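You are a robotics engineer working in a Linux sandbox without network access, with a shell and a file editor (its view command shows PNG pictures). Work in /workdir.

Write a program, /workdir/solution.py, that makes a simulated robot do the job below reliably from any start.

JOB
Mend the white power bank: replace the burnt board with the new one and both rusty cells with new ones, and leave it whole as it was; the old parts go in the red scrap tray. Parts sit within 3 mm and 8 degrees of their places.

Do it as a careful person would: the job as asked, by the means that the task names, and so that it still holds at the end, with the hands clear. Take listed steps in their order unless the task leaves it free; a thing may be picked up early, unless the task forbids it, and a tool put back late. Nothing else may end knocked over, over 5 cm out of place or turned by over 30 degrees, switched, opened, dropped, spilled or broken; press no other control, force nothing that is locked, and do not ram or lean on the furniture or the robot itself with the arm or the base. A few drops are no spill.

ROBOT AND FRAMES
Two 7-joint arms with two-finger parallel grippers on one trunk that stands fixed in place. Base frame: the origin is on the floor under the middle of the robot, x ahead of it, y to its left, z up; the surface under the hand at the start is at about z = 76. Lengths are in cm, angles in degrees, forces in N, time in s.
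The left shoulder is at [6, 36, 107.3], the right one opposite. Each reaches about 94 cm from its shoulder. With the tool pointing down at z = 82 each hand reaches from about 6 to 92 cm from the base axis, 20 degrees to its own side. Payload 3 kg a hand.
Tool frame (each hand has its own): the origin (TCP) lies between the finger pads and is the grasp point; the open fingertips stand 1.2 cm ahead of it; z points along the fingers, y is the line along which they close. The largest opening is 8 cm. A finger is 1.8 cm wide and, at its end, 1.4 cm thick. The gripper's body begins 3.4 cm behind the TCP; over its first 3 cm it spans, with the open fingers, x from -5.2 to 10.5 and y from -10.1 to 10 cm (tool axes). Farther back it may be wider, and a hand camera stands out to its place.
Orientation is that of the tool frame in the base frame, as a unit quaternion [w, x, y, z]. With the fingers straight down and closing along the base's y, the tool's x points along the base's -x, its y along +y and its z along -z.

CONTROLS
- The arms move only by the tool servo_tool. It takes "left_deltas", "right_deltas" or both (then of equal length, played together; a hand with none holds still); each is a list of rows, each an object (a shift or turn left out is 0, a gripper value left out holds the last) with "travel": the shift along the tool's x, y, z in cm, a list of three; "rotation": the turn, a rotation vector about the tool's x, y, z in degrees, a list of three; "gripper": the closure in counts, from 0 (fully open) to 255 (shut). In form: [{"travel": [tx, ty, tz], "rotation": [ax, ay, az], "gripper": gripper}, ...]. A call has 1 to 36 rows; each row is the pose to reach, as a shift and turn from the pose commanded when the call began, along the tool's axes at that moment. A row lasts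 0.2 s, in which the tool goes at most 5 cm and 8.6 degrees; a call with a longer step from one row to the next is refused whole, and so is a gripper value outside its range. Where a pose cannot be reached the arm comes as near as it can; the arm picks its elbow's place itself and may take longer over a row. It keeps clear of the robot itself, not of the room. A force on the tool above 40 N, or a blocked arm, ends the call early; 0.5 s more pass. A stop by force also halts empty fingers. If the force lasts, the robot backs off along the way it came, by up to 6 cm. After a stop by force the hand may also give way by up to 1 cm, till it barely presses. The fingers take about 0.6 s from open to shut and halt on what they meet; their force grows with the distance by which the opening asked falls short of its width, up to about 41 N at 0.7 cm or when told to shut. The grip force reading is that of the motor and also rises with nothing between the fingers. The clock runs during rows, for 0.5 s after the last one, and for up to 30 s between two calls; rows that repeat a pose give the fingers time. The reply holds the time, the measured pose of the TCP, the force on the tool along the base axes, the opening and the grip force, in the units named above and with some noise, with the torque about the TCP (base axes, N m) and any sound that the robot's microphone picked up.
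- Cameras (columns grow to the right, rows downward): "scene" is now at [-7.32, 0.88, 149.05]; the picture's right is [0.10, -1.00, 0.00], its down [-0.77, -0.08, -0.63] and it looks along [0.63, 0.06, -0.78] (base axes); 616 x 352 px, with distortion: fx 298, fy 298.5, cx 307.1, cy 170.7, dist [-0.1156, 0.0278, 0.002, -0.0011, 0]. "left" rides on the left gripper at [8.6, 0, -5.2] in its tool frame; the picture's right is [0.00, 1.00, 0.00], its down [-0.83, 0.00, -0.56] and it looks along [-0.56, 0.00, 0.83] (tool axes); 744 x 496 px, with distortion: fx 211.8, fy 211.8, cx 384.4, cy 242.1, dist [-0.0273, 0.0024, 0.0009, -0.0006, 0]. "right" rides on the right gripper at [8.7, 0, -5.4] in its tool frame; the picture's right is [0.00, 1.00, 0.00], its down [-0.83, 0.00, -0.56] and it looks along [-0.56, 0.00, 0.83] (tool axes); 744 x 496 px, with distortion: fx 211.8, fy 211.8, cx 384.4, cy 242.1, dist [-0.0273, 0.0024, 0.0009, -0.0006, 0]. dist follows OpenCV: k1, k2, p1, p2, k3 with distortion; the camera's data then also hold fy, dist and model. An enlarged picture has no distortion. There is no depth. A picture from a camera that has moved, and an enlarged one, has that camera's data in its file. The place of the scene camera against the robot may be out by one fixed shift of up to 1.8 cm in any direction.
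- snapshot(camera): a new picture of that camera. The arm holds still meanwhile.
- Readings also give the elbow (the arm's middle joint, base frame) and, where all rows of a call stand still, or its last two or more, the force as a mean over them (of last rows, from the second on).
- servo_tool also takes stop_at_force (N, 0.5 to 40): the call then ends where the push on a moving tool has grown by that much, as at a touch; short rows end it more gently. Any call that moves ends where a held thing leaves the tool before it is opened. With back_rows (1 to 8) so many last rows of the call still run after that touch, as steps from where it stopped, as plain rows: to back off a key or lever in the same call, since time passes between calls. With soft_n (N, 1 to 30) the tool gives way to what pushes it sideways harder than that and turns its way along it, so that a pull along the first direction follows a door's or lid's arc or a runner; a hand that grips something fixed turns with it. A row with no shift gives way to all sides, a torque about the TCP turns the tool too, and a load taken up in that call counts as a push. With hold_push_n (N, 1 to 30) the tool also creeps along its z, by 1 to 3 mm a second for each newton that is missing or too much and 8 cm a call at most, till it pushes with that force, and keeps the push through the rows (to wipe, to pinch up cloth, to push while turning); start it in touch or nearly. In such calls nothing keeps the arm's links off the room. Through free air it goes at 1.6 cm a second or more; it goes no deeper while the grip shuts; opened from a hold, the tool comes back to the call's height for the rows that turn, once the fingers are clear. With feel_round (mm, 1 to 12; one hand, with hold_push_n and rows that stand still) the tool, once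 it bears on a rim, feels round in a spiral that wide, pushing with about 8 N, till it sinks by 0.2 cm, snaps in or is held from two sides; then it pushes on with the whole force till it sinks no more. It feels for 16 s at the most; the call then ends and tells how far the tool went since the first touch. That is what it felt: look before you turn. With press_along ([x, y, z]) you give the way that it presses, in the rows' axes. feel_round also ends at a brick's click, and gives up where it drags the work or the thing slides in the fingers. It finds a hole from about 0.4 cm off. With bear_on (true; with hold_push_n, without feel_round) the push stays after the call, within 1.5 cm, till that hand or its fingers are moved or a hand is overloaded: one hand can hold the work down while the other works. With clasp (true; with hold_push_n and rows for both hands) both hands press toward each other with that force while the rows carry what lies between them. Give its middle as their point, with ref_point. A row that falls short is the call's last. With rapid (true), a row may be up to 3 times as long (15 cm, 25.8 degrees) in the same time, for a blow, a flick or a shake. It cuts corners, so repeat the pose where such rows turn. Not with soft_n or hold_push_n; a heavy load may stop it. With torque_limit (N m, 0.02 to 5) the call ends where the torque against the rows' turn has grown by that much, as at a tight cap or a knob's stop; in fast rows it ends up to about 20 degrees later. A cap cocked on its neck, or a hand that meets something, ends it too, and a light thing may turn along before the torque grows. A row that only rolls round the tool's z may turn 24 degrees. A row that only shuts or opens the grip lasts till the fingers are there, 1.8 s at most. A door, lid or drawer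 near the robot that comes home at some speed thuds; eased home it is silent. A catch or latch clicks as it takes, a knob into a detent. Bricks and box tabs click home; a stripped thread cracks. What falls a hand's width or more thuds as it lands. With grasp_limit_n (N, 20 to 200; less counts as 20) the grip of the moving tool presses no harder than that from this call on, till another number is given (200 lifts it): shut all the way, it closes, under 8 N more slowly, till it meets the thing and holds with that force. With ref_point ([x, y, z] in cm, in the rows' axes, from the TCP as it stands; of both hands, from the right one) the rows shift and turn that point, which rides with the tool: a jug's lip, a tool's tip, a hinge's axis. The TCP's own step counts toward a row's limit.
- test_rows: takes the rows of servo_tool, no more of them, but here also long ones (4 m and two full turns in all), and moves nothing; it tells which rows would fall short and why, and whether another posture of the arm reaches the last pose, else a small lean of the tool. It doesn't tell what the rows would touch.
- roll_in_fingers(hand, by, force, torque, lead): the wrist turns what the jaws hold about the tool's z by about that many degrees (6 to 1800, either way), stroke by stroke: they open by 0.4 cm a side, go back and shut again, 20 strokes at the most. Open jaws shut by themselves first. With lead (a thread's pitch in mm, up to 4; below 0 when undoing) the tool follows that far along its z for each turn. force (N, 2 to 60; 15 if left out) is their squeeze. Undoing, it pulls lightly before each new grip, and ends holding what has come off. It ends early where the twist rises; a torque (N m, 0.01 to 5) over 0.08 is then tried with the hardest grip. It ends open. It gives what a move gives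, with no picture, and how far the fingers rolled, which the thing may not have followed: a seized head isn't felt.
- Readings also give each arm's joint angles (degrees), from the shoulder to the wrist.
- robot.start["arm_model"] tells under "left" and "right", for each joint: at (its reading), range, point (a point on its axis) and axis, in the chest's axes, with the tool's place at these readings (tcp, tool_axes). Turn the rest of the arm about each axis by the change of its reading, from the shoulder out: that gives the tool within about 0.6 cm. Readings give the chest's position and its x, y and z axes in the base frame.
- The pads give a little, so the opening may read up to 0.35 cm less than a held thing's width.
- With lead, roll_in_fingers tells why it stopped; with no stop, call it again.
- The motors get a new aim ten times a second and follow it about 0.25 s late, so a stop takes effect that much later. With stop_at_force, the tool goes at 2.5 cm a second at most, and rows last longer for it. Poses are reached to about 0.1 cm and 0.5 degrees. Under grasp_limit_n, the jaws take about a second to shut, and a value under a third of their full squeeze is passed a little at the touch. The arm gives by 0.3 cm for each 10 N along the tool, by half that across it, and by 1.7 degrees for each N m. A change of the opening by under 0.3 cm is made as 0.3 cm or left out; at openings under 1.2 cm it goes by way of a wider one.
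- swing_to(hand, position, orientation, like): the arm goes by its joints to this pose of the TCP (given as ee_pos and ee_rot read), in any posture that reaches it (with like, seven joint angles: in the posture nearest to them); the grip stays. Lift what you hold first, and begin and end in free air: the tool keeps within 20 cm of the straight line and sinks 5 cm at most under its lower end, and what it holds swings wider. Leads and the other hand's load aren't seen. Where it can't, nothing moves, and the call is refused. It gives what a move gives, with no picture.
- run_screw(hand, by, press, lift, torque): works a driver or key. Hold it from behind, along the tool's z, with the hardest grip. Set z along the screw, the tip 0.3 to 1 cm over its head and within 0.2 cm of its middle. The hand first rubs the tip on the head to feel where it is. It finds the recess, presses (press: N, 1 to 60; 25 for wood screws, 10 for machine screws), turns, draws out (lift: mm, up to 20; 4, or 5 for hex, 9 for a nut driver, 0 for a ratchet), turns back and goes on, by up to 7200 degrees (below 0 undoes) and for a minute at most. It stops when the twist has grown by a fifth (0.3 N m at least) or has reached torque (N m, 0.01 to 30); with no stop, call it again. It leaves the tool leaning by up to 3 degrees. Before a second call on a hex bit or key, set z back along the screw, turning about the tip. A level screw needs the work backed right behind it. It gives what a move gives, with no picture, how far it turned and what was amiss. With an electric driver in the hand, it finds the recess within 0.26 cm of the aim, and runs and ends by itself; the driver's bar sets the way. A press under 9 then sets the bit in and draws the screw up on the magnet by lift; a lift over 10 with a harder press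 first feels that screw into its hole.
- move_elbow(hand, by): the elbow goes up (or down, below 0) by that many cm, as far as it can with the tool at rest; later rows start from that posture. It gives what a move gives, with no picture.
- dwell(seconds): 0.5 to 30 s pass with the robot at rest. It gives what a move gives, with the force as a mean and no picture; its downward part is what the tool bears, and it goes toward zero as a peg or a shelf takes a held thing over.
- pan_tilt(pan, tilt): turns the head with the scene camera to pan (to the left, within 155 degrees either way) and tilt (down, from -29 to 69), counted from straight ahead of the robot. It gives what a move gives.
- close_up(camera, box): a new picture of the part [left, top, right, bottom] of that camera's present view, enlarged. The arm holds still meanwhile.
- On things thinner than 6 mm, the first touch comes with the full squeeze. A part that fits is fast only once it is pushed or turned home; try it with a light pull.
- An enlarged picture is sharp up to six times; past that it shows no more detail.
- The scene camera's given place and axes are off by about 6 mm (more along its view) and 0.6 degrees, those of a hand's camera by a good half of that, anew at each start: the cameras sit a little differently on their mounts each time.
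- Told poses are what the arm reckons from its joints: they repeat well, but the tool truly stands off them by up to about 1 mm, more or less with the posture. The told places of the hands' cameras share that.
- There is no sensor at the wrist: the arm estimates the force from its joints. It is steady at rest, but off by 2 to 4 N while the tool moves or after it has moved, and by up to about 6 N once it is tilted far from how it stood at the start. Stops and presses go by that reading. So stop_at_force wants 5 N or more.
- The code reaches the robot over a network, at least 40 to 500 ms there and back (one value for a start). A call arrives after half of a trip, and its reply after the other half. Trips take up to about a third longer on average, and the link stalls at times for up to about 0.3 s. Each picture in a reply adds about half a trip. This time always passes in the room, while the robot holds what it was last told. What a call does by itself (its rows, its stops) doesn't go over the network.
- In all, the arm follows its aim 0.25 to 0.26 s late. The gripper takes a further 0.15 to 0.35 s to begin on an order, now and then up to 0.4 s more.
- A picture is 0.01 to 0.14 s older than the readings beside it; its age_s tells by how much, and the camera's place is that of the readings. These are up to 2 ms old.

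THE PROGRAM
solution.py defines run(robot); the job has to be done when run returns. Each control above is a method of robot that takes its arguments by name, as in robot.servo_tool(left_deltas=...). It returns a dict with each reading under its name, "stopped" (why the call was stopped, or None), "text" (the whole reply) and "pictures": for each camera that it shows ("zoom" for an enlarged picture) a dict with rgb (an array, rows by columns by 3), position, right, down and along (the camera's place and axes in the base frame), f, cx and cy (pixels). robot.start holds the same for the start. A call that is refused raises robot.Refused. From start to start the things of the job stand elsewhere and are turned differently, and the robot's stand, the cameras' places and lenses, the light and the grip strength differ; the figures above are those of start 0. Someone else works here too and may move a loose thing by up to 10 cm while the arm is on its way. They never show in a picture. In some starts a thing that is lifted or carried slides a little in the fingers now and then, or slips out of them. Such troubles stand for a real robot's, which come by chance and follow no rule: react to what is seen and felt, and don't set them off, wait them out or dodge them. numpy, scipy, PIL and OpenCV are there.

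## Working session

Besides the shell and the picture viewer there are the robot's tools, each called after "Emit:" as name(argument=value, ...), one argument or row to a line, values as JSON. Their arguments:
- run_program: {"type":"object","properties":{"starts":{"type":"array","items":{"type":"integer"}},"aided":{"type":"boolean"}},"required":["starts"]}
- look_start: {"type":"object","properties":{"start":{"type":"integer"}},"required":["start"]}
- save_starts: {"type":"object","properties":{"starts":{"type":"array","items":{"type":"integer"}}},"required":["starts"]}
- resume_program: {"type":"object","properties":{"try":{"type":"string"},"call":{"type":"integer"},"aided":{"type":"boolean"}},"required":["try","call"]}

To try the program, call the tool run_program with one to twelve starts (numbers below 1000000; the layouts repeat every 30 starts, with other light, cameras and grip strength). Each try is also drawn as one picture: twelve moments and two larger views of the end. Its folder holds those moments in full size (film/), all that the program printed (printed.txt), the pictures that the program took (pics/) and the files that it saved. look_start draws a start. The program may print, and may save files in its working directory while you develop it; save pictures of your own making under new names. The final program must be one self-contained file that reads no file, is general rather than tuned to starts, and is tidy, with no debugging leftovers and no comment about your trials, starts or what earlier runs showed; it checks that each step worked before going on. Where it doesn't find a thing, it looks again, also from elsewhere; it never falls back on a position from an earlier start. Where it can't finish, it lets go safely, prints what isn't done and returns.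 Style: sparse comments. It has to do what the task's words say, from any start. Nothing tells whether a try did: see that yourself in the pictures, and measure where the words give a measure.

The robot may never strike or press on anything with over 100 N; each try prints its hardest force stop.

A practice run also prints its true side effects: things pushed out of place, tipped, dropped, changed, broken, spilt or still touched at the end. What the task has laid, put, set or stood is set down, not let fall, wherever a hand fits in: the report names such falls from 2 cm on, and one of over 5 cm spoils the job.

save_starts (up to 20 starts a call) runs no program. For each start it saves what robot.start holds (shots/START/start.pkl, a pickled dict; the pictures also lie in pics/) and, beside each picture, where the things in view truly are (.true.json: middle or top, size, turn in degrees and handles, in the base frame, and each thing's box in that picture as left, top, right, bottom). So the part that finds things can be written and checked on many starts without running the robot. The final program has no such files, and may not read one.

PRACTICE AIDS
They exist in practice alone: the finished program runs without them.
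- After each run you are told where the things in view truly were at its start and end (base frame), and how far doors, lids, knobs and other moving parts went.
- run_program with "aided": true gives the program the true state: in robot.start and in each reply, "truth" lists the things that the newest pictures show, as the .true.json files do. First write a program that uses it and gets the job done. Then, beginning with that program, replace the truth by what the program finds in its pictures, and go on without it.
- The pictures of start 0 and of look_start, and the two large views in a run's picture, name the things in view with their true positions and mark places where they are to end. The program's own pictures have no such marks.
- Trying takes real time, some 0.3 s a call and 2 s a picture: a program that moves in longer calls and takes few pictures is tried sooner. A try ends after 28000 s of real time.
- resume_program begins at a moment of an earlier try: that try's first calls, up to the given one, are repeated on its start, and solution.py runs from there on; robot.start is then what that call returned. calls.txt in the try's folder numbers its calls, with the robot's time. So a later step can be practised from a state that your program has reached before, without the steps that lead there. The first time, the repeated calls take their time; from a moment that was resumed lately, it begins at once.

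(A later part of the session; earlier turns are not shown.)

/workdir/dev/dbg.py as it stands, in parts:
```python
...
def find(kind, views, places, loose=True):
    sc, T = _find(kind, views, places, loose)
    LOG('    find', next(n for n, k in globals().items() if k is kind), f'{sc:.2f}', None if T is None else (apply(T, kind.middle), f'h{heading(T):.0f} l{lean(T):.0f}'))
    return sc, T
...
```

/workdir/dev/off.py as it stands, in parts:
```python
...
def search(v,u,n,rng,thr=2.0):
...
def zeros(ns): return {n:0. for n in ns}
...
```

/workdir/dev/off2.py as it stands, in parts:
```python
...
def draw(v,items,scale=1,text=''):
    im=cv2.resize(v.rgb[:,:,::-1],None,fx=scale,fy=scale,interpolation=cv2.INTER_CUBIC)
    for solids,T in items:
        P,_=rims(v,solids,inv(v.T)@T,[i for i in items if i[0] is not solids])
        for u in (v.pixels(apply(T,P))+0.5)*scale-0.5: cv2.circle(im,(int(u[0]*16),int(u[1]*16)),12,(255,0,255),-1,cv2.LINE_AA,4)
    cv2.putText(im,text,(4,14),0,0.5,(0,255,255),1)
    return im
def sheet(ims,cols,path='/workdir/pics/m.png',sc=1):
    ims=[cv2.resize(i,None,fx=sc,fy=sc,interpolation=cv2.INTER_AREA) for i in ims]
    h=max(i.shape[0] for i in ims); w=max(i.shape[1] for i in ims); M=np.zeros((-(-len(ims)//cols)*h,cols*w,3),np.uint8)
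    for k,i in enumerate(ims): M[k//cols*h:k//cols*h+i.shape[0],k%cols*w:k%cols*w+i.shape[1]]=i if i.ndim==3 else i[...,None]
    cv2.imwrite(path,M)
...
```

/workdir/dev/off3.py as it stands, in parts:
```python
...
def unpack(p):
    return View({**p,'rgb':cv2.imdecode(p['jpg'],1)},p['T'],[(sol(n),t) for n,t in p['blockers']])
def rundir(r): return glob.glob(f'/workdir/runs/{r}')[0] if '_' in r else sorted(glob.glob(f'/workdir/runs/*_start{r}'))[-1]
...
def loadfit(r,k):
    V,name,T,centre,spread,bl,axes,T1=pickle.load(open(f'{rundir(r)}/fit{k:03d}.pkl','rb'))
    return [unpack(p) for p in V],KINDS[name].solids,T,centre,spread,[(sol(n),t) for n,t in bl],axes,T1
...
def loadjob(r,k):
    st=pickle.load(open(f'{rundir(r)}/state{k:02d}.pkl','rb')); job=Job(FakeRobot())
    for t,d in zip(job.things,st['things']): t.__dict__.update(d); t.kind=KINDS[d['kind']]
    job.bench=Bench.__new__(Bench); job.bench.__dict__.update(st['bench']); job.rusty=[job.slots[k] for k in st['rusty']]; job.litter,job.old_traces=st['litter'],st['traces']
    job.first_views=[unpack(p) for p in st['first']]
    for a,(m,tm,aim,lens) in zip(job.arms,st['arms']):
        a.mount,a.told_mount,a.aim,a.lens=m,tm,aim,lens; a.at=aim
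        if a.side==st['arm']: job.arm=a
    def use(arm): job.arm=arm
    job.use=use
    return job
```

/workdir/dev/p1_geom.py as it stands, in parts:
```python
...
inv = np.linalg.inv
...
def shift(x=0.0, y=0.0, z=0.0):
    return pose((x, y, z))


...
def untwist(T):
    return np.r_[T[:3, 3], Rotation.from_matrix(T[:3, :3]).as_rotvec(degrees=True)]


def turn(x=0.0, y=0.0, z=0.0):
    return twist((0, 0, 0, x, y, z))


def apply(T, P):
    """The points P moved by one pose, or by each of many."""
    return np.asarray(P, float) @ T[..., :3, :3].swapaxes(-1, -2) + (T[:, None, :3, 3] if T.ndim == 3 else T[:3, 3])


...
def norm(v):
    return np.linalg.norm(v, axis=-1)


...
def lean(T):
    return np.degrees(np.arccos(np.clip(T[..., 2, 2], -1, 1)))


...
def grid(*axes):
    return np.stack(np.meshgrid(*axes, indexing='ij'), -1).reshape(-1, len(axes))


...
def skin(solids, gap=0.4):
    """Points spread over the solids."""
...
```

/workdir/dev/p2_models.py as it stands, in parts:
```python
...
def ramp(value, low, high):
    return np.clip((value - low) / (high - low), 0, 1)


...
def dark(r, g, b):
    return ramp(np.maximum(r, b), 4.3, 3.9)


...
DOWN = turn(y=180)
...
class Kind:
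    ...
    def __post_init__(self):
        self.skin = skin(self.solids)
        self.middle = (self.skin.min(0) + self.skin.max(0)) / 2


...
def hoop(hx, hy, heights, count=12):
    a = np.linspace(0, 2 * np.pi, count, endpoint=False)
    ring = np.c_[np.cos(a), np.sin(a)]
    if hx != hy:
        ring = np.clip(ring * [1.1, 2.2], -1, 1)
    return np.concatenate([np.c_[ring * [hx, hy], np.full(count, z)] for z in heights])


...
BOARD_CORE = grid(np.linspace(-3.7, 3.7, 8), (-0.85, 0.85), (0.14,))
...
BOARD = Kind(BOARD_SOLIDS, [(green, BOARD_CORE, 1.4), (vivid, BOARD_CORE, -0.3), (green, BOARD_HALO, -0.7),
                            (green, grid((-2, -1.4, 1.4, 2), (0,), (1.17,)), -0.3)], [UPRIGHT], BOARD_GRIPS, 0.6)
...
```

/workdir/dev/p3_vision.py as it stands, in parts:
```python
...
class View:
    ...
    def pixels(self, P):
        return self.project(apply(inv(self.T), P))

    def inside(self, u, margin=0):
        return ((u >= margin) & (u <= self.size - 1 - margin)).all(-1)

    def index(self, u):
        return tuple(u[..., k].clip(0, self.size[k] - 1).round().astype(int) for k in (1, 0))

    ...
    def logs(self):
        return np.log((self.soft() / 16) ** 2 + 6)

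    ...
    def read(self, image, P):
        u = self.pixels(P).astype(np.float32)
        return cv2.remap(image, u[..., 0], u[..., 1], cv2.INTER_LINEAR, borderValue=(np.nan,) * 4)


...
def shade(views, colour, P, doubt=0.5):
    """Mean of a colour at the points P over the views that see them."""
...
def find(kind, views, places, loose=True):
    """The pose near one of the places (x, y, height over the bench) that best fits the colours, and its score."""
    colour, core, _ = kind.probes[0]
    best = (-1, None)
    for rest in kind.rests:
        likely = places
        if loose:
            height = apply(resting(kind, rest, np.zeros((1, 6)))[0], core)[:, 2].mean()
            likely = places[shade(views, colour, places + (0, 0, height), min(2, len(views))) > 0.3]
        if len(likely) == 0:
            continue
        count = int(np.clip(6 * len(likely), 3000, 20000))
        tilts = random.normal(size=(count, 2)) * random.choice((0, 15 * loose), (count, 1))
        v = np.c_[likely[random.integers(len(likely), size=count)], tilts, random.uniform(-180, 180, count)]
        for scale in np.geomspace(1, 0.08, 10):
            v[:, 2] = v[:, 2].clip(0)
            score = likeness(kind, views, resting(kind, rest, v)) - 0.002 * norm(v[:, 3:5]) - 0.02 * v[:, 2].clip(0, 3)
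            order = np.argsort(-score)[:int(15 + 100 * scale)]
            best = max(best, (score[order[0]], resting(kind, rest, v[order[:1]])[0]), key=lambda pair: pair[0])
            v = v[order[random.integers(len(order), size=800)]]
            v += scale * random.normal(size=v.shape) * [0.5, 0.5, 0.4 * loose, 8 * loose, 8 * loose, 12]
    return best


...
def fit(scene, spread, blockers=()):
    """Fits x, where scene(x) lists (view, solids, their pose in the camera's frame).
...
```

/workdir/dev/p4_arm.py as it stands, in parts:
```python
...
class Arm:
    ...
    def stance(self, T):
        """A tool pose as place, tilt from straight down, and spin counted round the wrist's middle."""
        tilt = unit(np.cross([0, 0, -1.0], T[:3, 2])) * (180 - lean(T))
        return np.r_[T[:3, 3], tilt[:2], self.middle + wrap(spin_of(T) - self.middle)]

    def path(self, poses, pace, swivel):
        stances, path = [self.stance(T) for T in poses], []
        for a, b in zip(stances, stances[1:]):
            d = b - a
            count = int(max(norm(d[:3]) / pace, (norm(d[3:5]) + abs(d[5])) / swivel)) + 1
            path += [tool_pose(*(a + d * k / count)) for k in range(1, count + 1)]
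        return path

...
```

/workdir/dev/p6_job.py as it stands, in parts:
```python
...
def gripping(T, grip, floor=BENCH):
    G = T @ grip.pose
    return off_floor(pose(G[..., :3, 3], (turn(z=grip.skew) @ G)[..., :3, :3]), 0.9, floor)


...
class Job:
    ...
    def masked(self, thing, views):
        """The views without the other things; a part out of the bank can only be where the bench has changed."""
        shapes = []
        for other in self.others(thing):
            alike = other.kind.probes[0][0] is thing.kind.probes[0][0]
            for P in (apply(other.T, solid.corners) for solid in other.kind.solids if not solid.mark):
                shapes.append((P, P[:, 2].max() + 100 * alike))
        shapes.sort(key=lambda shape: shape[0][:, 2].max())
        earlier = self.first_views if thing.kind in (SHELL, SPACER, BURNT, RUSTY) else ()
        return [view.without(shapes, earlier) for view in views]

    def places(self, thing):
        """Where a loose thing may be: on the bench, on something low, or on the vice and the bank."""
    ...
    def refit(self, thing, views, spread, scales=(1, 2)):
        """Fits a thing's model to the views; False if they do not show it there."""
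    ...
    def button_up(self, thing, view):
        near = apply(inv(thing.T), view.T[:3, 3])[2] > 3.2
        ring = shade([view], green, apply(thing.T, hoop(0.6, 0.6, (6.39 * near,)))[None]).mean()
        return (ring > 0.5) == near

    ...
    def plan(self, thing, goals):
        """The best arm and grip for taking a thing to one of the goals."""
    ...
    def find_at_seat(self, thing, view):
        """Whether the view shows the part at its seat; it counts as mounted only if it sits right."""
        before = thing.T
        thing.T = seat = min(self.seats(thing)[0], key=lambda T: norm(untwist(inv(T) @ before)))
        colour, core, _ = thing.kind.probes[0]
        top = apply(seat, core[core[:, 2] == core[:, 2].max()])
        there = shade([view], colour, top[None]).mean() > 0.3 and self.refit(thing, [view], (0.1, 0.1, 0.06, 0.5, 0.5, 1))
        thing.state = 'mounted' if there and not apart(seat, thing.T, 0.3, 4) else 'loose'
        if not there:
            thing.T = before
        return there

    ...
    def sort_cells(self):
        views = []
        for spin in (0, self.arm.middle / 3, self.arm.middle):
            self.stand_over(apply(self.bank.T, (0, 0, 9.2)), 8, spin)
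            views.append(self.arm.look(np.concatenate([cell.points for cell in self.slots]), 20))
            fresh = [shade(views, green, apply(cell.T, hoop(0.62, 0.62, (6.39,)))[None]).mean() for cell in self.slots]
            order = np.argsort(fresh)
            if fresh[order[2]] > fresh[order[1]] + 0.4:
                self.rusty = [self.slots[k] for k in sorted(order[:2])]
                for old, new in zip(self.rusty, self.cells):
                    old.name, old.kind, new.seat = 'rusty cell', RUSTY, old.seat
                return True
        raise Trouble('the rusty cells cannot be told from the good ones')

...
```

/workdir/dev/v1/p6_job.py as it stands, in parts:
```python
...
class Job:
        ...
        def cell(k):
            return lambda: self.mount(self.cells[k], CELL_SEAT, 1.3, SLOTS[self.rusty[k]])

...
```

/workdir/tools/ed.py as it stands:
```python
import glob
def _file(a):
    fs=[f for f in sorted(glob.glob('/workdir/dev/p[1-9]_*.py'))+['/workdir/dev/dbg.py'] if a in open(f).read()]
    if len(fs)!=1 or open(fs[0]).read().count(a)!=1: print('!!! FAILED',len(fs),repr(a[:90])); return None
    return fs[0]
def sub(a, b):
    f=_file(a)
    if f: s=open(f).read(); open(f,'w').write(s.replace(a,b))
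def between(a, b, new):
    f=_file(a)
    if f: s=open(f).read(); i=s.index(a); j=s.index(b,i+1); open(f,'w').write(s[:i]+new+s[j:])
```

```bash
cd /workdir; python tools/sm.py 027 | grep -v -E " fit[0-9]+ " | sed -E 's/; the commanded pose.*//' | cut -c1-170
```

```text
== 027_start113 last step 6 [235 356s] END NO SNAP
  s1 @49 DROP shell row 13 of 19 near [59.97 1.02 87.01]
  s1 @52 LOST shell in pick line 1278
  s1 @52 RECOVER shell loose
  s1 @57 plan shell left (([-0. , -6.1, 0. , 0. ]), 2.85, 0.0) [59.99 0.99 85.82 -0.05 0.02 -89.99]
  s4 @109 DROP spacer row 1 of 8 near [53.99 -9.02 88.43]
  s4 @110 servo_tool {} STOP: None ['heard: thud'] [53.97, -8.98, 89.78] F [-0.2, 0.9, 0.9] w 3.0
  s4 @112 LOST spacer in hover line 1278
  s4 @112 RECOVER spacer loose
  s4 @138 find SPACER 1.46 (([52.3 , -7.78, 76.76]), 'h-6 l0')
  s6 @152 DROP rusty cell row 0 of 18 near [60.52 5.19 88.48]
  s6 @155 LOST rusty cell in hover line 1278
  s6 @155 RECOVER rusty cell loose
  s6 @158 seated False False [-1.11 0.52 9.67 7.72 -4.63 8.26]
  s6 @186 find RUSTY 1.45 (([51.42, -7.61, 77.51]), 'h-92 l90')
  s6 @186 plan rusty cell right None None
  s6 @186 plan rusty cell right None None
  s6 @186 plan rusty cell right None None
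  s6 @186 plan spacer right None None
  s6 @188 plan new cell right (([-0., -5., 0., 0.]), 1.75, 0.0) [47.63 -2.25 81.14 -0.39 -0.56 63.41]
  s6 @198 DROP new cell row 3 of 6 near [47.66 -2.14 77.59]
  s6 @202 hold False [0.02 -0.02 1.41 1.97 -0.65 0.09] w 1.71
  s6 @212 plan rusty cell right None None
  s6 @212 plan rusty cell right None None
  s6 @212 plan rusty cell right None None
  s6 @212 plan spacer right None None
  s6 @214 plan new cell right (([-0., -5., 0., 0.]), 1.75, 0.0) [49.17 3.61 81.05 1.36 0.8 113.69]
  s6 @233 plan rusty cell right None None
  s6 @233 plan rusty cell right None None
  s6 @233 plan rusty cell right None None
  s6 @233 plan spacer right None None
  s6 <run_path>.Trouble: there is no way to take the rusty cell
== 027_start115 last step 6 [399 832s] END NO SNAP
  s6 @122 DROP rusty cell row 0 of 4 near [54.97 10.09 88.31]
  s6 @125 LOST rusty cell in hover line 1278
  s6 @125 RECOVER rusty cell loose
  s6 @128 seated False False [0.11 -0.11 9.66 0.08 0.12 -179.94]
  s6 @157 find RUSTY 1.55 (([58.79, -23.72, 77.68]), 'h-126 l92')
  s6 @160 plan rusty cell left (([-0. , -3.2, 75. , 0. ]), 1.75, 0) [58.79 -23.71 78.23 -17.52 -14.41 -92.69]
  s6 @165 LOST rusty cell in examine line 1127
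  s6 @165 RECOVER rusty cell loose
  s6 @194 find RUSTY 1.55 (([58.77, -23.64, 77.71]), 'h-113 l94')
  s6 @197 plan rusty cell left (([-0. , -1.7, 90. , 0. ]), 1.75, 0) [58.72 -25.14 78.16 -4.21 -14.89 -91.2 ]
  s6 @202 LOST rusty cell in examine line 1127
  s6 @202 RECOVER rusty cell loose
  s6 @231 find RUSTY 1.55 (([58.76, -23.58, 77.8 ]), 'h-161 l89')
  s6 @233 plan rusty cell right (([-0. , -3.2, 75. , 0. ]), 1.75, 0) [58.76 -23.59 77.8 13.91 0.07 90.31]
  s6 @238 LOST rusty cell in examine line 1127
  s6 @238 RECOVER rusty cell loose
  s6 @267 find SPACER 1.49 (([63.53, -27.19, 76.94]), 'h-95 l3')
  s6 @267 find RUSTY 1.53 (([63.05, -26.37, 78.2 ]), 'h62 l91')
  s6 @270 plan rusty cell right (([-0. , -4.7, 105. , 0. ]), 1.75, 0) [62.98 -27.87 78.19 -14.41 0.62 87.53]
== 027_start116 last step 14 [380 642s] END snap
  s1 @52 DROP shell row 0 of 3 near [55.02 -3.9 90.13]
  s1 @53 servo_tool {} STOP: None ['heard: thud'] [54.98, -4.05, 96.22] F [0.7, 1.0, 0.0] w 3.55
  s1 @55 LOST shell in hover line 1278
  s1 @55 RECOVER shell loose
  s1 @62 plan shell left (([-0. , -6.1, -0. , -180. ]), 2.85, 0.0) [54.92 -4.04 85.81 -0.28 -0. -90.72]
  s3 @90 DROP burnt board row 0 of 3 near [55.01 -4. 89.57]
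  s3 @93 LOST burnt board in hover line 1278
  s3 @93 RECOVER burnt board loose
  s3 @99 plan burnt board right (([-0. , -1.6, 0. , 0. ]), 0.24, 0.0) [54.86 -3.97 87.31 -0.1 -0.36 89.72]
  s3 @108 DROP burnt board row 3 of 6 near [54.76 -3.85 87.29]
  s3 @111 LOST burnt board in pick line 1278
  s3 @111 RECOVER burnt board loose
  s3 @116 plan burnt board right (([-0. , -1.6, 0. , 0. ]), 0.24, 0.0) [54.9 -3.99 87.32 -0.05 -0.36 88.54]
  s3 @124 DROP burnt board row 2 of 6 near [54.79 -3.87 87.35]
  s3 @127 LOST burnt board in pick line 1278
  s3 @127 RECOVER burnt board loose
  s3 @132 plan burnt board right (([-0. , -1.6, 0. , 0. ]), 0.24, 0.0) [54.94 -3.95 87.35 -0.14 -0.48 88.63]
  s11 @308 traces agree 0.52
== 027_start120 last step 6 [544 1091s] EN NO SNAP
  s3 @81 hold False [-0.02 -0. 0.26 0.03 -0.2 -0.02] w 0.19
  s6 @122 servo_tool {} STOP: stopped in row 7 (left hand): the held thing left the tool
  s6 @123 LOST rusty cell in pick line 1278
  s6 @123 RECOVER rusty cell loose
  s6 @128 plan rusty cell left (([-0. , -5.9, 30. , 0. ]), 1.75, 0.0) [54.93 9.17 84.68 30.12 0.03 -89.94]
  s6 @137 DROP rusty cell row 0 of 18 near [55.53 10.16 88.44]
  s6 @140 LOST rusty cell in hover line 1278
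  s6 @140 RECOVER rusty cell loose
  s6 @143 seated False False [-0.98 0.6 9.67 7.9 -5.19 7.52]
  s6 @172 find RUSTY 1.33 (([46.68, 40.97, 77.72]), 'h100 l94')
  s6 @175 plan rusty cell left (([-0. , -1.7, -90. , 0. ]), 1.75, 0) [46.67 42.46 78.16 3.71 -14.96 -89.74]
  s6 @182 servo_tool {'stop_at_force': 7} STOP: touch row 2 [] [46.92, 42.81, 78.59] F [-1.1, -0.7, 2.3] w 2.59
  s6 @183 servo_tool {'stop_at_force': 7} STOP: touch row 3 [] [46.91, 42.8, 78.59] F [-0.4, -0.4, 1.8] w 2.59
  s6 @184 LOST rusty cell in pick line 1262
  s6 @184 RECOVER rusty cell loose
  s6 @213 find RUSTY 1.40 (([46.78, 41.02, 77.53]), 'h168 l90')
  s6 @216 plan rusty cell left (([-0. , -3.2, 90. , 0. ]), 1.75, 0) [46.78 41.02 78.13 0.18 -15. -89.61]
  s6 @221 LOST rusty cell in examine line 1127
  s6 @221 RECOVER rusty cell loose
  s6 @250 find RUSTY 1.39 (([46.66, 40.96, 77.68]), 'h89 l92')
  s6 @253 plan rusty cell left (([-0. , -3.2, -90. , 0. ]), 1.75, 0) [46.66 40.96 78.15 1.94 15.01 -89.61]
  s6 @263 LOST rusty cell in pick line 1269
  s6 @263 RECOVER rusty cell loose
  s6 @292 find RUSTY 1.41 (([46.73, 40.98, 77.74]), 'h131 l91')
  s6 @295 plan rusty cell left (([-0. , -3.2, -90. , 0. ]), 1.75, 0) [46.73 40.97 77.74 0.55 0. -89.86]
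  s6 @304 LOST rusty cell in pick line 1269
  s6 @304 RECOVER rusty cell loose
  s6 @333 find RUSTY 1.42 (([46.93, 41.03, 77.61]), 'h76 l89')
  s6 @336 plan rusty cell left (([-0. , -4.7, 90. , 0. ]), 1.75, 0) [46.83 42.53 78.15 0.41 15.06 -86.04]
== 027_start129 last step 14 [469 718s] END snap
  s1 @50 DROP shell row 0 of 3 near [50.06 6.14 90.11]
  s1 @51 servo_tool {} STOP: None ['heard: thud'] [50.09, 6.09, 96.23] F [1.7, -0.3, -2.0] w 3.56
  s1 @53 LOST shell in hover line 1278
  s1 @53 RECOVER shell loose
  s1 @58 plan shell left (([-0. , -6.1, 0. , 0. ]), 2.85, 0.0) [50.03 6.05 85.66 0.01 0.03 -89.76]
  s8 @177 DROP new cell row 2 of 6 near [60.5 0.69 77.36]
  s8 @183 hold False [-0.02 -0.02 1.73 0.91 -0.38 -0.01] w 1.68
  s8 @196 plan new cell right (([-0., -5., 0., 0.]), 1.75, 0.0) [37.97 22.01 80.93 0.15 -0.29 75.58]
  s11 @278 LOST new board in examine line 1127
  s11 @278 RECOVER new board loose
  s11 @306 find BOARD 1.33 (([41.56, -2.6 , 76.61]), 'h-71 l0')
  s11 @311 traces agree 0.46
  s11 @313 plan new board left (([-1.7, -1.6, 0. , 0. ]), 0.5, -18) [42.18 -4.25 77.52 0.12 0.1 -89.44]
  s11 @327 DROP new board row 0 of 3 near [42.12 -2.64 80.96]
  s11 @330 LOST new board in hover line 1278
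  s11 @330 RECOVER new board loose
  s11 @357 find BOARD 1.34 (([42.35, -2.56, 76.61]), 'h91 l1')
  s11 @362 traces agree 0.45
  s11 @364 plan new board left (([-0. , -1.6, 0. , 0. ]), 0.24, 0.0) [42.36 -2.57 77.56 0.19 0.03 -90.23]
  s12 @403 DROP shell row 2 of 5 near [36.18 6.1 90.07]
  s12 @404 servo_tool {} STOP: None ['heard: thud'] [36.07, 6.14, 96.26] F [1.7, -0.5, 0.3] w 3.56
  s12 @406 LOST shell in hover line 1278
  s12 @406 RECOVER shell loose
  s12 @433 find SHELL 1.53 (([36.03, 5.89, 80.41]), 'h-90 l7')
  s12 @435 plan shell right (([-0. , -6.1, -0. , -180. ]), 2.85, 0.0) [36.02 5.62 82.65 6.72 -0.15 89.84]
== 027_start135 last step 14 [387 616s] END snap
  s11 @243 traces agree 0.48
  s11 @256 DROP new board row 0 of 5 near [43.97 -23.37 85.6 ]
  s11 @259 LOST new board in hover line 1278
  s11 @259 RECOVER new board loose
  s11 @289 find BOARD 1.09 (([43.97, -23.58, 76.6 ]), 'h35 l0')
  s11 @293 traces agree 0.44
  s11 @297 plan new board left (([-0. , -1.6, 0. , 0. ]), 0.24, 0.0) [43.89 -23.58 77.63 -1.58 -0.52 31.7 ]
  s12 @331 DROP shell row 1 of 6 near [41.08 0.96 77.15]
  s12 @337 hold False [0.02 -0.01 1.13 0.41 -0.11 -0.05] w 2.83
  s12 @350 plan shell left (([-0. , -6.1, 0. , 0. ]), 2.85, 0.0) [43.02 -12.97 82.08 0.08 -0.03 -89.9 ]
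== 027_start137 last step 3 [196 304s] END NO SNAP
  s1 @50 DROP shell row 4 of 19 near [55.03 -9.02 82.56]
  s1 @53 LOST shell in pick line 1278
  s1 @53 RECOVER shell loose
  s1 @58 plan shell right (([-0. , -6.1, 0. , 0. ]), 2.85, 0.0) [54.95 -9.06 85.84 -0.16 0.12 90.14]
  s3 @86 DROP burnt board row 0 of 3 near [55. -8.98 89.58]
  s3 @89 LOST burnt board in hover line 1278
  s3 @89 RECOVER burnt board loose
  s3 @92 seated False False [0.03 -0.02 3.79 0.29 -0.06 0.17]
  s3 @120 find BURNT 0.56 (([45.72, -36.35, 76.81]), 'h-95 l3')
  s3 @145 find BURNT 0.56 (([45.59, -36.34, 76.63]), 'h-93 l1')
  s3 @170 find BURNT 0.53 (([45.46, -36.24, 76.77]), 'h-98 l3')
  s3 @195 find BURNT 0.62 (([45.59, -36.3 , 76.69]), 'h89 l1')
== 027_start142 last step 9 [346 523s] END NO SNAP
  s1 @50 DROP shell row 14 of 19 near [60.02 -4.12 87.45]
  s1 @53 LOST shell in pick line 1278
  s1 @53 RECOVER shell loose
  s1 @58 plan shell right (([-0. , -6.1, 0. , 0. ]), 2.85, 0.0) [59.96 -4.09 85.77 -0.13 0.16 89.85]
  s9 @206 DROP new cell row 1 of 6 near [51.73 -9.91 77.03]
  s9 @212 hold False [-0.16 0. 1.15 -0.09 -0.12 -0. ] w 1.73
  s9 @225 plan new cell right (([-0., -5., 0., 0.]), 1.75, 0.0) [48.01 -4.23 80.95 0.07 0.06 45.51]
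  s9 @235 DROP new cell row 0 of 8 near [52.06 -3.16 88.32]
  s9 @236 servo_tool {} STOP: None ['heard: thud, thud'] [52.07, -3.26, 93.33] F [-0.1, -1.0, -0.1] w 2.44
  s9 @237 servo_tool {} STOP: None ['heard: thud'] [52.07, -3.25, 93.33] F [-0.1, -1.0, -0.1] w 0.0
  s9 @238 LOST new cell in hover line 1278
  s9 @238 RECOVER new cell loose
  s9 @265 find CELL 0.26 (([78.89, 1.24, 77.4 ]), 'h108 l95')
  s9 @292 find CELL 0.26 (([79. , 1.18, 77.25]), 'h103 l96')
  s9 @318 find CELL 0.26 (([79. , 1.21, 77.27]), 'h96 l96')
  s9 @345 find CELL 0.27 (([79.04, 1.3 , 77.17]), 'h116 l95')
```

```bash
cd /workdir; grep -n -A12 "RECOVER burnt" runs/027_start137/log.txt | head -14 | cut -c1-200; grep -A8 "RECOVER burnt" runs/027_start116/log.txt | grep -E "fit|seated" | cut -c1-200; cat > dev/t19.py <<'E'
exec(open('/workdir/dev/off3.py').read())
def loadviews(r,k): return [unpack(p) for p in pickle.load(open(f'{rundir(r)}/views{k}.pkl','rb'))]
def crop(v,c,h=60,sc=3):
    u=v.pixels(np.array(c,float)).round().astype(int); im=np.pad(v.rgb,((200,200),(200,200),(0,0)))
    u=u.clip(-100,800); return cv2.resize(im[u[1]+200-h:u[1]+200+h,u[0]+200-h:u[0]+200+h,::-1],None,fx=sc,fy=sc,interpolation=cv2.INTER_CUBIC)
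if __name__=='__main__':
  ims=[]
  for r,c in (('027_start137',(55,-9,85)),('027_start115',(54,10.6,82)),('027_start113',(65,3,79)),('027_start120',(57,15,77))):
    V=loadviews(r,2); ims+=[crop(V[k],c,70,2) for k in (3,4,5,9,10)]
  sheet(ims,5)
E
python dev/t19.py
```

```text
45:[89 157s]   RECOVER burnt board loose
46-[92 161s]     fit014 BANK v1 sp0.50 share 0.91 d [-0.03  0.08  0.01 -0.02 -0.01  0.04] at [54.94 -9.07 76.01] h90.0 l0.1
47-[92 161s]   seated False False [ 0.03 -0.02  3.79  0.29 -0.06  0.17]
48-[94 164s]     fit015 TRAY v1 sp0.50 share 1.00 d [ 0.01  0.02  0.03 -0.02  0.01 -0.14] at [54.94  9.49 75.99] h89.9 l0.0
49-[94 164s]   tray grown 0.0 total 0.0
50-[120 195s]   overviews 2
51-[120 195s]     likeness SHELL [1.31]
52-[120 195s]     likeness TRAY [1.21]
53-[120 195s]     likeness CELL [1.36]
54-[120 195s]     likeness CELL [1.31]
55-[120 195s]     likeness BOARD [1.24]
56-[120 195s]     find BURNT 0.56 (array([ 45.72, -36.35,  76.81]), 'h-95 l3')
57-[145 226s]   overviews 3
[97 171s]     fit014 BANK v1 sp0.50 share 0.88 d [-0.08  0.11 -0.02 -0.02  0.01  0.01] at [54.93 -4.04 75.96] h90.0 l0.1
[97 171s]     fit015 BOARD v1 sp0.10 share 0.79 d [ 0.08  0.05 -0.03 -0.25  0.14 -0.3 ] at [54.87 -3.97 85.71] h89.7 l0.4
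[97 171s]   seated True True [ 0.08  0.05 -0.03 -0.25  0.14 -0.3 ]
[102 182s]     fit016 BANK v1 sp0.10 share 0.83 d [ 0.03 -0.07 -0.02 -0.02  0.04 -0.1 ] at [55.01 -4.01 75.94] h89.9 l0.1
[114 202s]     fit017 BANK v1 sp0.50 share 0.87 d [-0.07  0.06  0.   -0.01  0.    0.1 ] at [54.95 -4.08 75.95] h90.0 l0.1
[114 202s]     fit018 BOARD v1 sp0.10 share 0.76 d [ 0.09  0.02 -0.01 -0.22  0.05 -1.48] at [54.91 -3.99 85.72] h88.5 l0.4
[114 202s]   seated True True [ 0.09  0.02 -0.01 -0.22  0.05 -1.48]
[119 212s]     fit019 BANK v1 sp0.10 share 0.83 d [ 0.06 -0.05 -0.01 -0.01  0.05 -0.09] at [55.   -4.02 75.94] h89.9 l0.2
[130 230s]     fit020 BANK v1 sp0.50 share 0.89 d [-0.03  0.06  0.03 -0.01  0.    0.09] at [54.94 -4.05 75.97] h90.0 l0.2
[130 230s]     fit021 BOARD v1 sp0.10 share 0.75 d [ 0.09 -0.04 -0.   -0.32  0.09 -1.39] at [54.95 -3.96 85.75] h88.6 l0.5
[130 230s]   seated True True [ 0.09 -0.04 -0.   -0.32  0.09 -1.39]
[135 242s]     fit022 BANK v1 sp0.10 share 0.86 d [ 0.05 -0.06 -0.   -0.    0.03 -0.11] at [55.   -4.   75.97] h89.9 l0.2
[142 253s]     fit023 BOARD v1 sp0.05 share 0.73 d [ 0.01 -0.    0.03  0.01 -0.14 -0.  ] at [54.98 -3.91 89.52] h88.4 l0.1
```

View /workdir/pics/m.png

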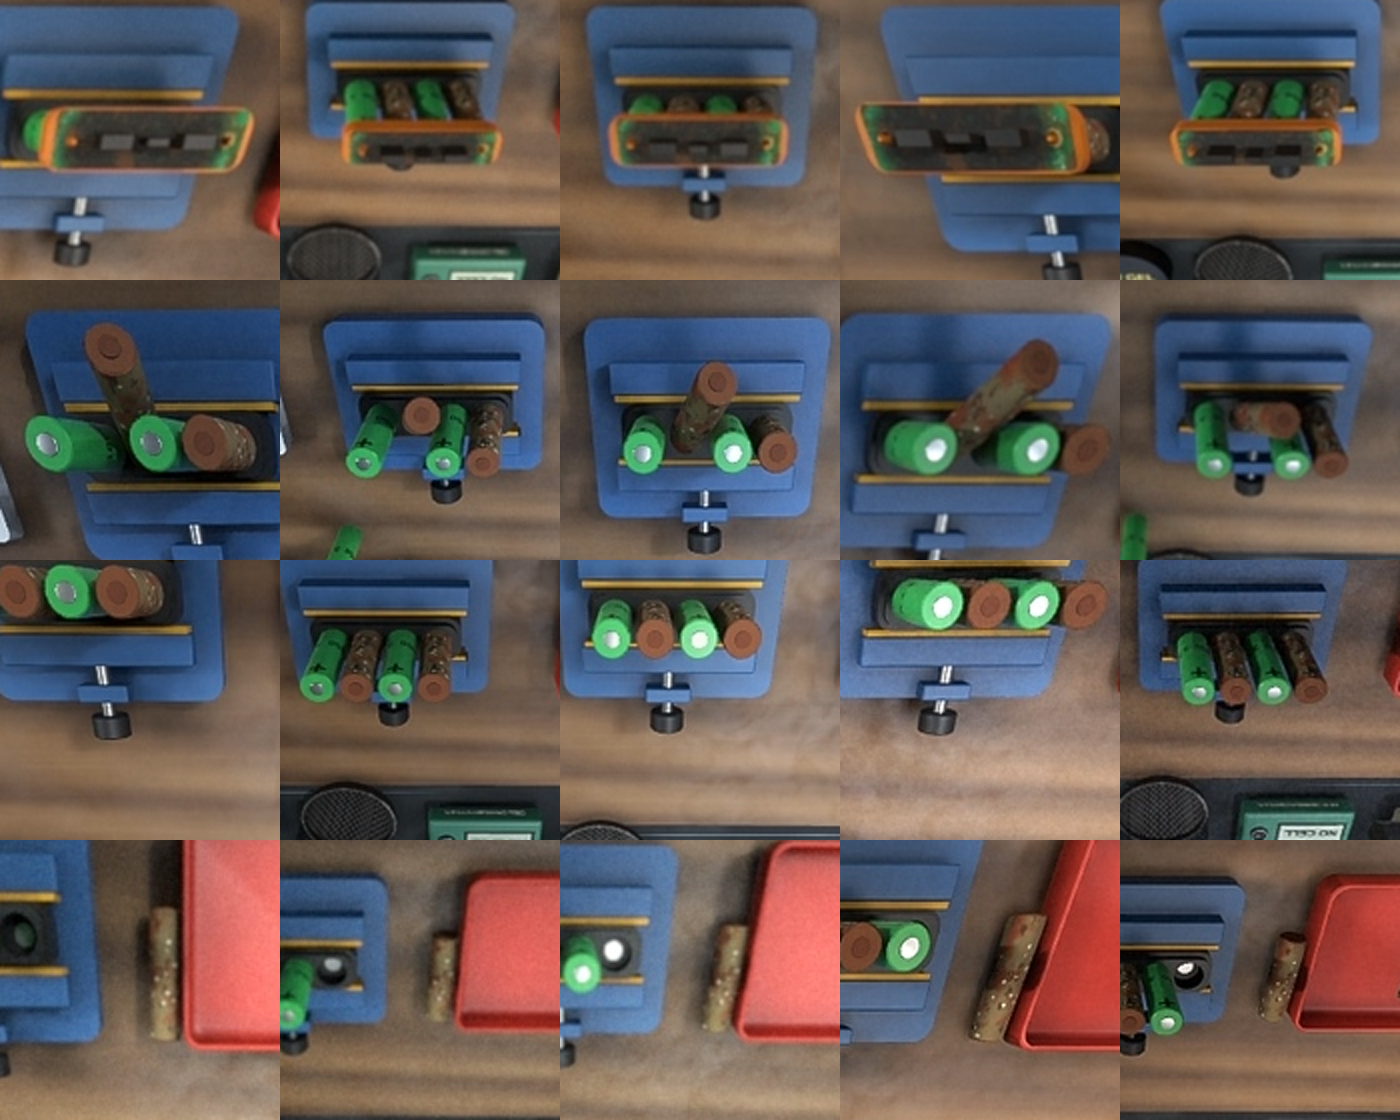

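```bash
cd /workdir; cat > dev/t20.py <<'E'
exec(open('/workdir/dev/t19.py').read().split('if __name__')[0])
import re
def chan(v,P):
    L=v.logs(); u=v.pixels(P); ok=v.inside(u); return L[v.index(u[ok])]
def st(x):
    r,g,b=x.T; f=lambda a: np.percentile(a,[15,50,85]).round(2)
    return f'max {f(np.maximum(r,b))} r-b {f(r-b)} g-b {f(g-b)} r-g {f(r-g)}'
for d in sorted(glob.glob('/workdir/runs/02[467]_*'))[::2]:
    r=os.path.basename(d); L=open(d+'/log.txt').read()
    m=re.search(r'STEP 2.*?fit(\d+) BOARD',L,re.S)
    if not m: continue
    V,s,T,c,sp,bl,ax,T1=loadfit(r,int(m[1]))
    print(r[-8:],'burnt',st(chan(V[0],apply(T1,BOARD_CORE))))
for r,k,c,h in (('027_start120',2,(57,16.5,76.9),88),('027_start113',3,(66.3,3.8,78.4),-110)):
    V=loadviews(r,k)
    P=np.array(c)+np.outer(np.linspace(-2.5,2.5,12),(1,0,0) if k==2 else (0,0,0))
    print(r,st(np.concatenate([chan(v,P) for v in V])))
    print(' wood',st(np.concatenate([chan(v,grid(np.arange(42,50.),np.arange(20,30.),(76,))) for v in V])))
V=loadviews('027_start137',2); print(st(np.concatenate([chan(v,apply(shift(55,-9,85.8)@turn(z=90),BOARD_CORE)) for v in V])))
V=loadviews('027_start113',3); sheet([crop(V[k],(65,3,79),70,2) for k in (3,4,5,9,10)],5)
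E
python dev/t20.py | sed 's/  */ /g'
```

```text
_start63 burnt max [3.48 3.61 3.92] r-b [-0.23 -0.11 0.16] g-b [-0.03 0.06 0.35] r-g [-0.52 -0.08 0.04]
_start65 burnt max [3.96 4.08 4.41] r-b [-0.15 -0.06 0.19] g-b [-0.01 0.11 0.39] r-g [-0.5 -0.04 0.04]
_start67 burnt max [3.97 4.13 4.48] r-b [-0.14 -0.05 0.2 ] g-b [0. 0.08 0.35] r-g [-0.44 -0.04 0.07]
_start84 burnt max [3.72 3.91 4.2 ] r-b [-0.16 -0.08 0.18] g-b [-0.03 0.07 0.35] r-g [-0.45 -0.05 0.08]
start101 burnt max [3.86 4.01 4.39] r-b [-0.11 0. 0.26] g-b [0.01 0.13 0.4 ] r-g [-0.44 -0.01 0.09]
start103 burnt max [3.87 4.04 4.3 ] r-b [-0.11 -0. 0.22] g-b [0. 0.09 0.37] r-g [-0.43 -0.01 0.08]
start105 burnt max [4.04 4.19 4.48] r-b [-0.09 -0. 0.27] g-b [0. 0.11 0.39] r-g [-0.44 -0.01 0.12]
start107 burnt max [4.08 4.18 4.43] r-b [-0.26 -0.15 0.11] g-b [-0.05 0.05 0.31] r-g [-0.51 -0.09 0.02]
start111 burnt max [3.96 4.11 4.42] r-b [-0.08 0.02 0.27] g-b [0.04 0.12 0.39] r-g [-0.42 -0.01 0.12]
_start90 burnt max [3.8 4.05 4.33] r-b [-0.16 -0.06 0.22] g-b [-0.02 0.07 0.34] r-g [-0.44 -0.05 0.11]
start113 burnt max [4.05 4.2 4.5 ] r-b [-0.11 -0. 0.26] g-b [0. 0.11 0.39] r-g [-0.44 -0. 0.11]
start116 burnt max [4.05 4.2 4.45] r-b [-0.15 -0.05 0.19] g-b [-0.03 0.07 0.37] r-g [-0.47 -0.03 0.07]
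start129 burnt max [3.45 3.63 4.05] r-b [-0.12 -0. 0.24] g-b [0. 0.14 0.38] r-g [-0.45 -0.03 0.09]
start137 burnt max [3.97 4.11 4.39] r-b [-0.03 0.13 0.31] g-b [0.08 0.16 0.43] r-g [-0.41 0.05 0.13]
027_start120 max [4.58 4.91 5.03] r-b [0.43 0.56 0.74] g-b [0.27 0.33 0.38] r-g [0.14 0.22 0.4 ]
 wood max [4.67 4.92 5.12] r-b [0.26 0.35 0.43] g-b [0.12 0.17 0.22] r-g [0.13 0.18 0.22]
027_start113 max [4.56 4.87 5.03] r-b [0.43 0.54 0.71] g-b [0.22 0.29 0.34] r-g [0.2 0.25 0.37]
 wood max [4.69 4.95 5.26] r-b [0.01 0.25 0.37] g-b [-0. 0.11 0.17] r-g [0.01 0.15 0.2 ]
max [4.07 4.29 4.58] r-b [0.07 0.22 0.4 ] g-b [0.08 0.15 0.36] r-g [-0.17 0.08 0.19]
```

View /workdir/pics/m.png

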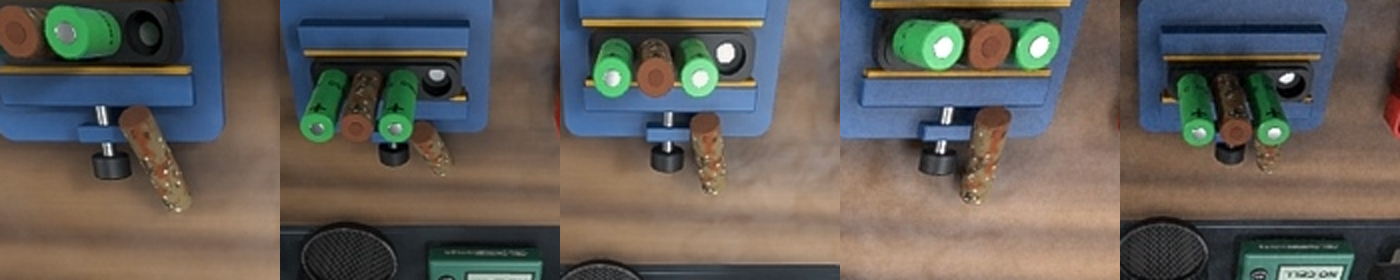

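```bash
cd /workdir; cat > /tmp/e3.py <<'E'
exec(open('tools/ed.py').read())
sub('''    return ramp(np.maximum(r, b), 4.3, 3.9)''', '''    return ramp(np.maximum(r, b), 4.75, 4.35) * ramp(r - g, 0.2, 0.1)''')
sub('''            alike = other.kind.probes[0][0] is thing.kind.probes[0][0]
            for P in (apply(other.T, solid.corners) for solid in other.kind.solids if not solid.mark):
                shapes.append((P, P[:, 2].max() + 100 * alike))
''', '''            bears = (other is self.tray or other.state == 'mounted') and other.kind.colour is not thing.kind.colour
            for P in (apply(other.T, solid.corners) for solid in other.kind.solids if not solid.mark):
                shapes.append((P, P[:, 2].max() if bears else 1000))
''')
sub('''        self.skin = skin(self.solids)
''', '''        self.skin = skin(self.solids)
        self.colour, self.core, _ = self.probes[0]
''')
sub('''    colour, core, _ = kind.probes[0]
    best = (-1, None)''', '''    best = (-1, None)''')
sub('''np.zeros((1, 6)))[0], core)[:, 2].mean()
            likely = places[shade(views, colour, places''', '''np.zeros((1, 6)))[0], kind.core)[:, 2].mean()
            likely = places[shade(views, kind.colour, places''')
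sub('''        colour, core, _ = thing.kind.probes[0]
        top = apply(seat, core[core[:, 2] == core[:, 2].max()])
        there = shade([view], colour, top[None]).mean() > 0.3 and self.refit(thing, [view], (0.1, 0.1, 0.06, 0.5, 0.5, 1))
''', '''        core = thing.kind.core
        top = apply(seat, core[core[:, 2] == core[:, 2].max()])
        there = (shade([view], thing.kind.colour, top).mean() > 0.3
                 and self.refit(thing, [view], (0.1, 0.1, 0.06, 0.5, 0.5, 1)))
''')
sub('''shade([view], green, apply(thing.T, hoop(0.6, 0.6, (6.39 * near,)))[None]).mean()''', '''shade([view], green, apply(thing.T, hoop(0.6, 0.6, (6.39 * near,)))).mean()''')
sub('''apply(cell.T, hoop(0.62, 0.62, (6.39,)))[None]).mean()''', '''apply(cell.T, hoop(0.62, 0.62, (6.39,)))).mean()''')
E
python /tmp/e3.py; cat >> dev/off3.py <<'E'
def loadviews(r,k): return [unpack(p) for p in pickle.load(open(f'{rundir(r)}/views{k}.pkl','rb'))]
def crop(v,c,h=60,sc=3,items=()):
    u=v.pixels(np.array(c,float)).round().astype(int).clip(-100,800); im=np.pad(draw(v,items,sc),((200*sc,200*sc),(200*sc,200*sc),(0,0)))
    return im[(u[1]+200-h)*sc:(u[1]+200+h)*sc,(u[0]+200-h)*sc:(u[0]+200+h)*sc]
E
sed -i "s|st=pickle.load(open(f'{rundir(r)}/state{k:02d}.pkl','rb'))|st=pickle.load(open(f'{rundir(r)}/'+(k if isinstance(k,str) else f'state{k:02d}')+'.pkl','rb'))|" dev/off3.py
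cat > dev/t21.py <<'E'
exec(open('/workdir/dev/off3.py').read())
ims=[]
for r,k,get,c in (('027_start137',2,lambda j:j.burnt,(54.9,-9,86.4)),('027_start115',2,lambda j:[t for t in j.rusty if t.state=='loose'][0],(53.6,10.6,82.6)),('027_start113',3,lambda j:j.rusty[0],(66.3,3.8,78.4)),('027_start120',2,lambda j:j.rusty[0],(57,16.5,76.9))):
    j=loadjob(r,f'viewstate{k}'); V=loadviews(r,k); t=get(j); t.T=None
    W=j.masked(t,V); pl=j.places(t); far=norm(pl[:,:2]-c[:2])>6
    s,T=find(t.kind,W,pl); s2,T2=find(t.kind,W,pl[far]); t.T=T
    print(r,f'{s:.2f}',t.centre,c,f'lean {lean(T):.0f}','| elsewhere',f'{s2:.2f}',T2 is not None and T2[:3,3])
    ims+=[crop(V[i],c,60,2,[t.body]) for i in (3,4,5,9,10)]
    for goals in [j.scrap_spots]+[functools.partial(j.spots,rest=rest) for rest in t.kind.rests]:
        g=j.plan(t,goals); print('   ',g and (j.arm.side,untwist(inv(DOWN)@g.pose)[[0,2,4,5]].round(1),g.width,j.arm.stance(gripping(t.T,g)).round()))
sheet(ims,5)
E
python dev/t21.py
```

```text
027_start137 1.16 [54.98  -8.902 86.591] (54.9, -9, 86.4) lean 25 | elsewhere 0.16 [ 46.083 -43.273  76.129]
    ('right', array([-0. , -1.6,  0. ,  0. ]), 0.24, array([55., -9., 88., -0., 25., 91.]))
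    ('right', array([-0. , -1.6,  0. ,  0. ]), 0.24, array([55., -9., 88., -0., 25., 91.]))
027_start115 0.86 [53.062 10.765 82.929] (53.6, 10.6, 82.6) lean 19 | elsewhere 0.84 [ 71.329 -37.543  76.876]
    ('left', array([-0. , -5.9, 30. ,  0. ]), 1.75, array([ 52.,  11.,  85.,   8.,   8., -37.]))
    ('left', array([-0. , -5.9,  0. ,  0. ]), 1.75, array([ 52.,  11.,  85., -10., -16., -82.]))
    None
027_start113 0.81 [65.359  3.482 79.041] (66.3, 3.8, 78.4) lean 40 | elsewhere 0.70 [ 74.249 -36.92   77.299]
    ('left', array([-0. , -4.7, 60. ,  0. ]), 1.75, array([ 64.,   3.,  80.,  -2.,  21., -12.]))
    None
    None
027_start120 1.26 [ 47.092 -19.753  79.279] (57, 16.5, 76.9) lean 5 | elsewhere 1.26 [ 47.026 -19.998  76.086]
    ('right', array([ -0. ,  -5.9, -20. ,   0. ]), 1.75, array([ 47., -20.,  82.,  15.,  -0.,  88.]))
    ('left', array([-0. , -5.9,  0. ,  0. ]), 1.75, array([ 47., -20.,  82.,  -5.,   0., -92.]))
    None
```

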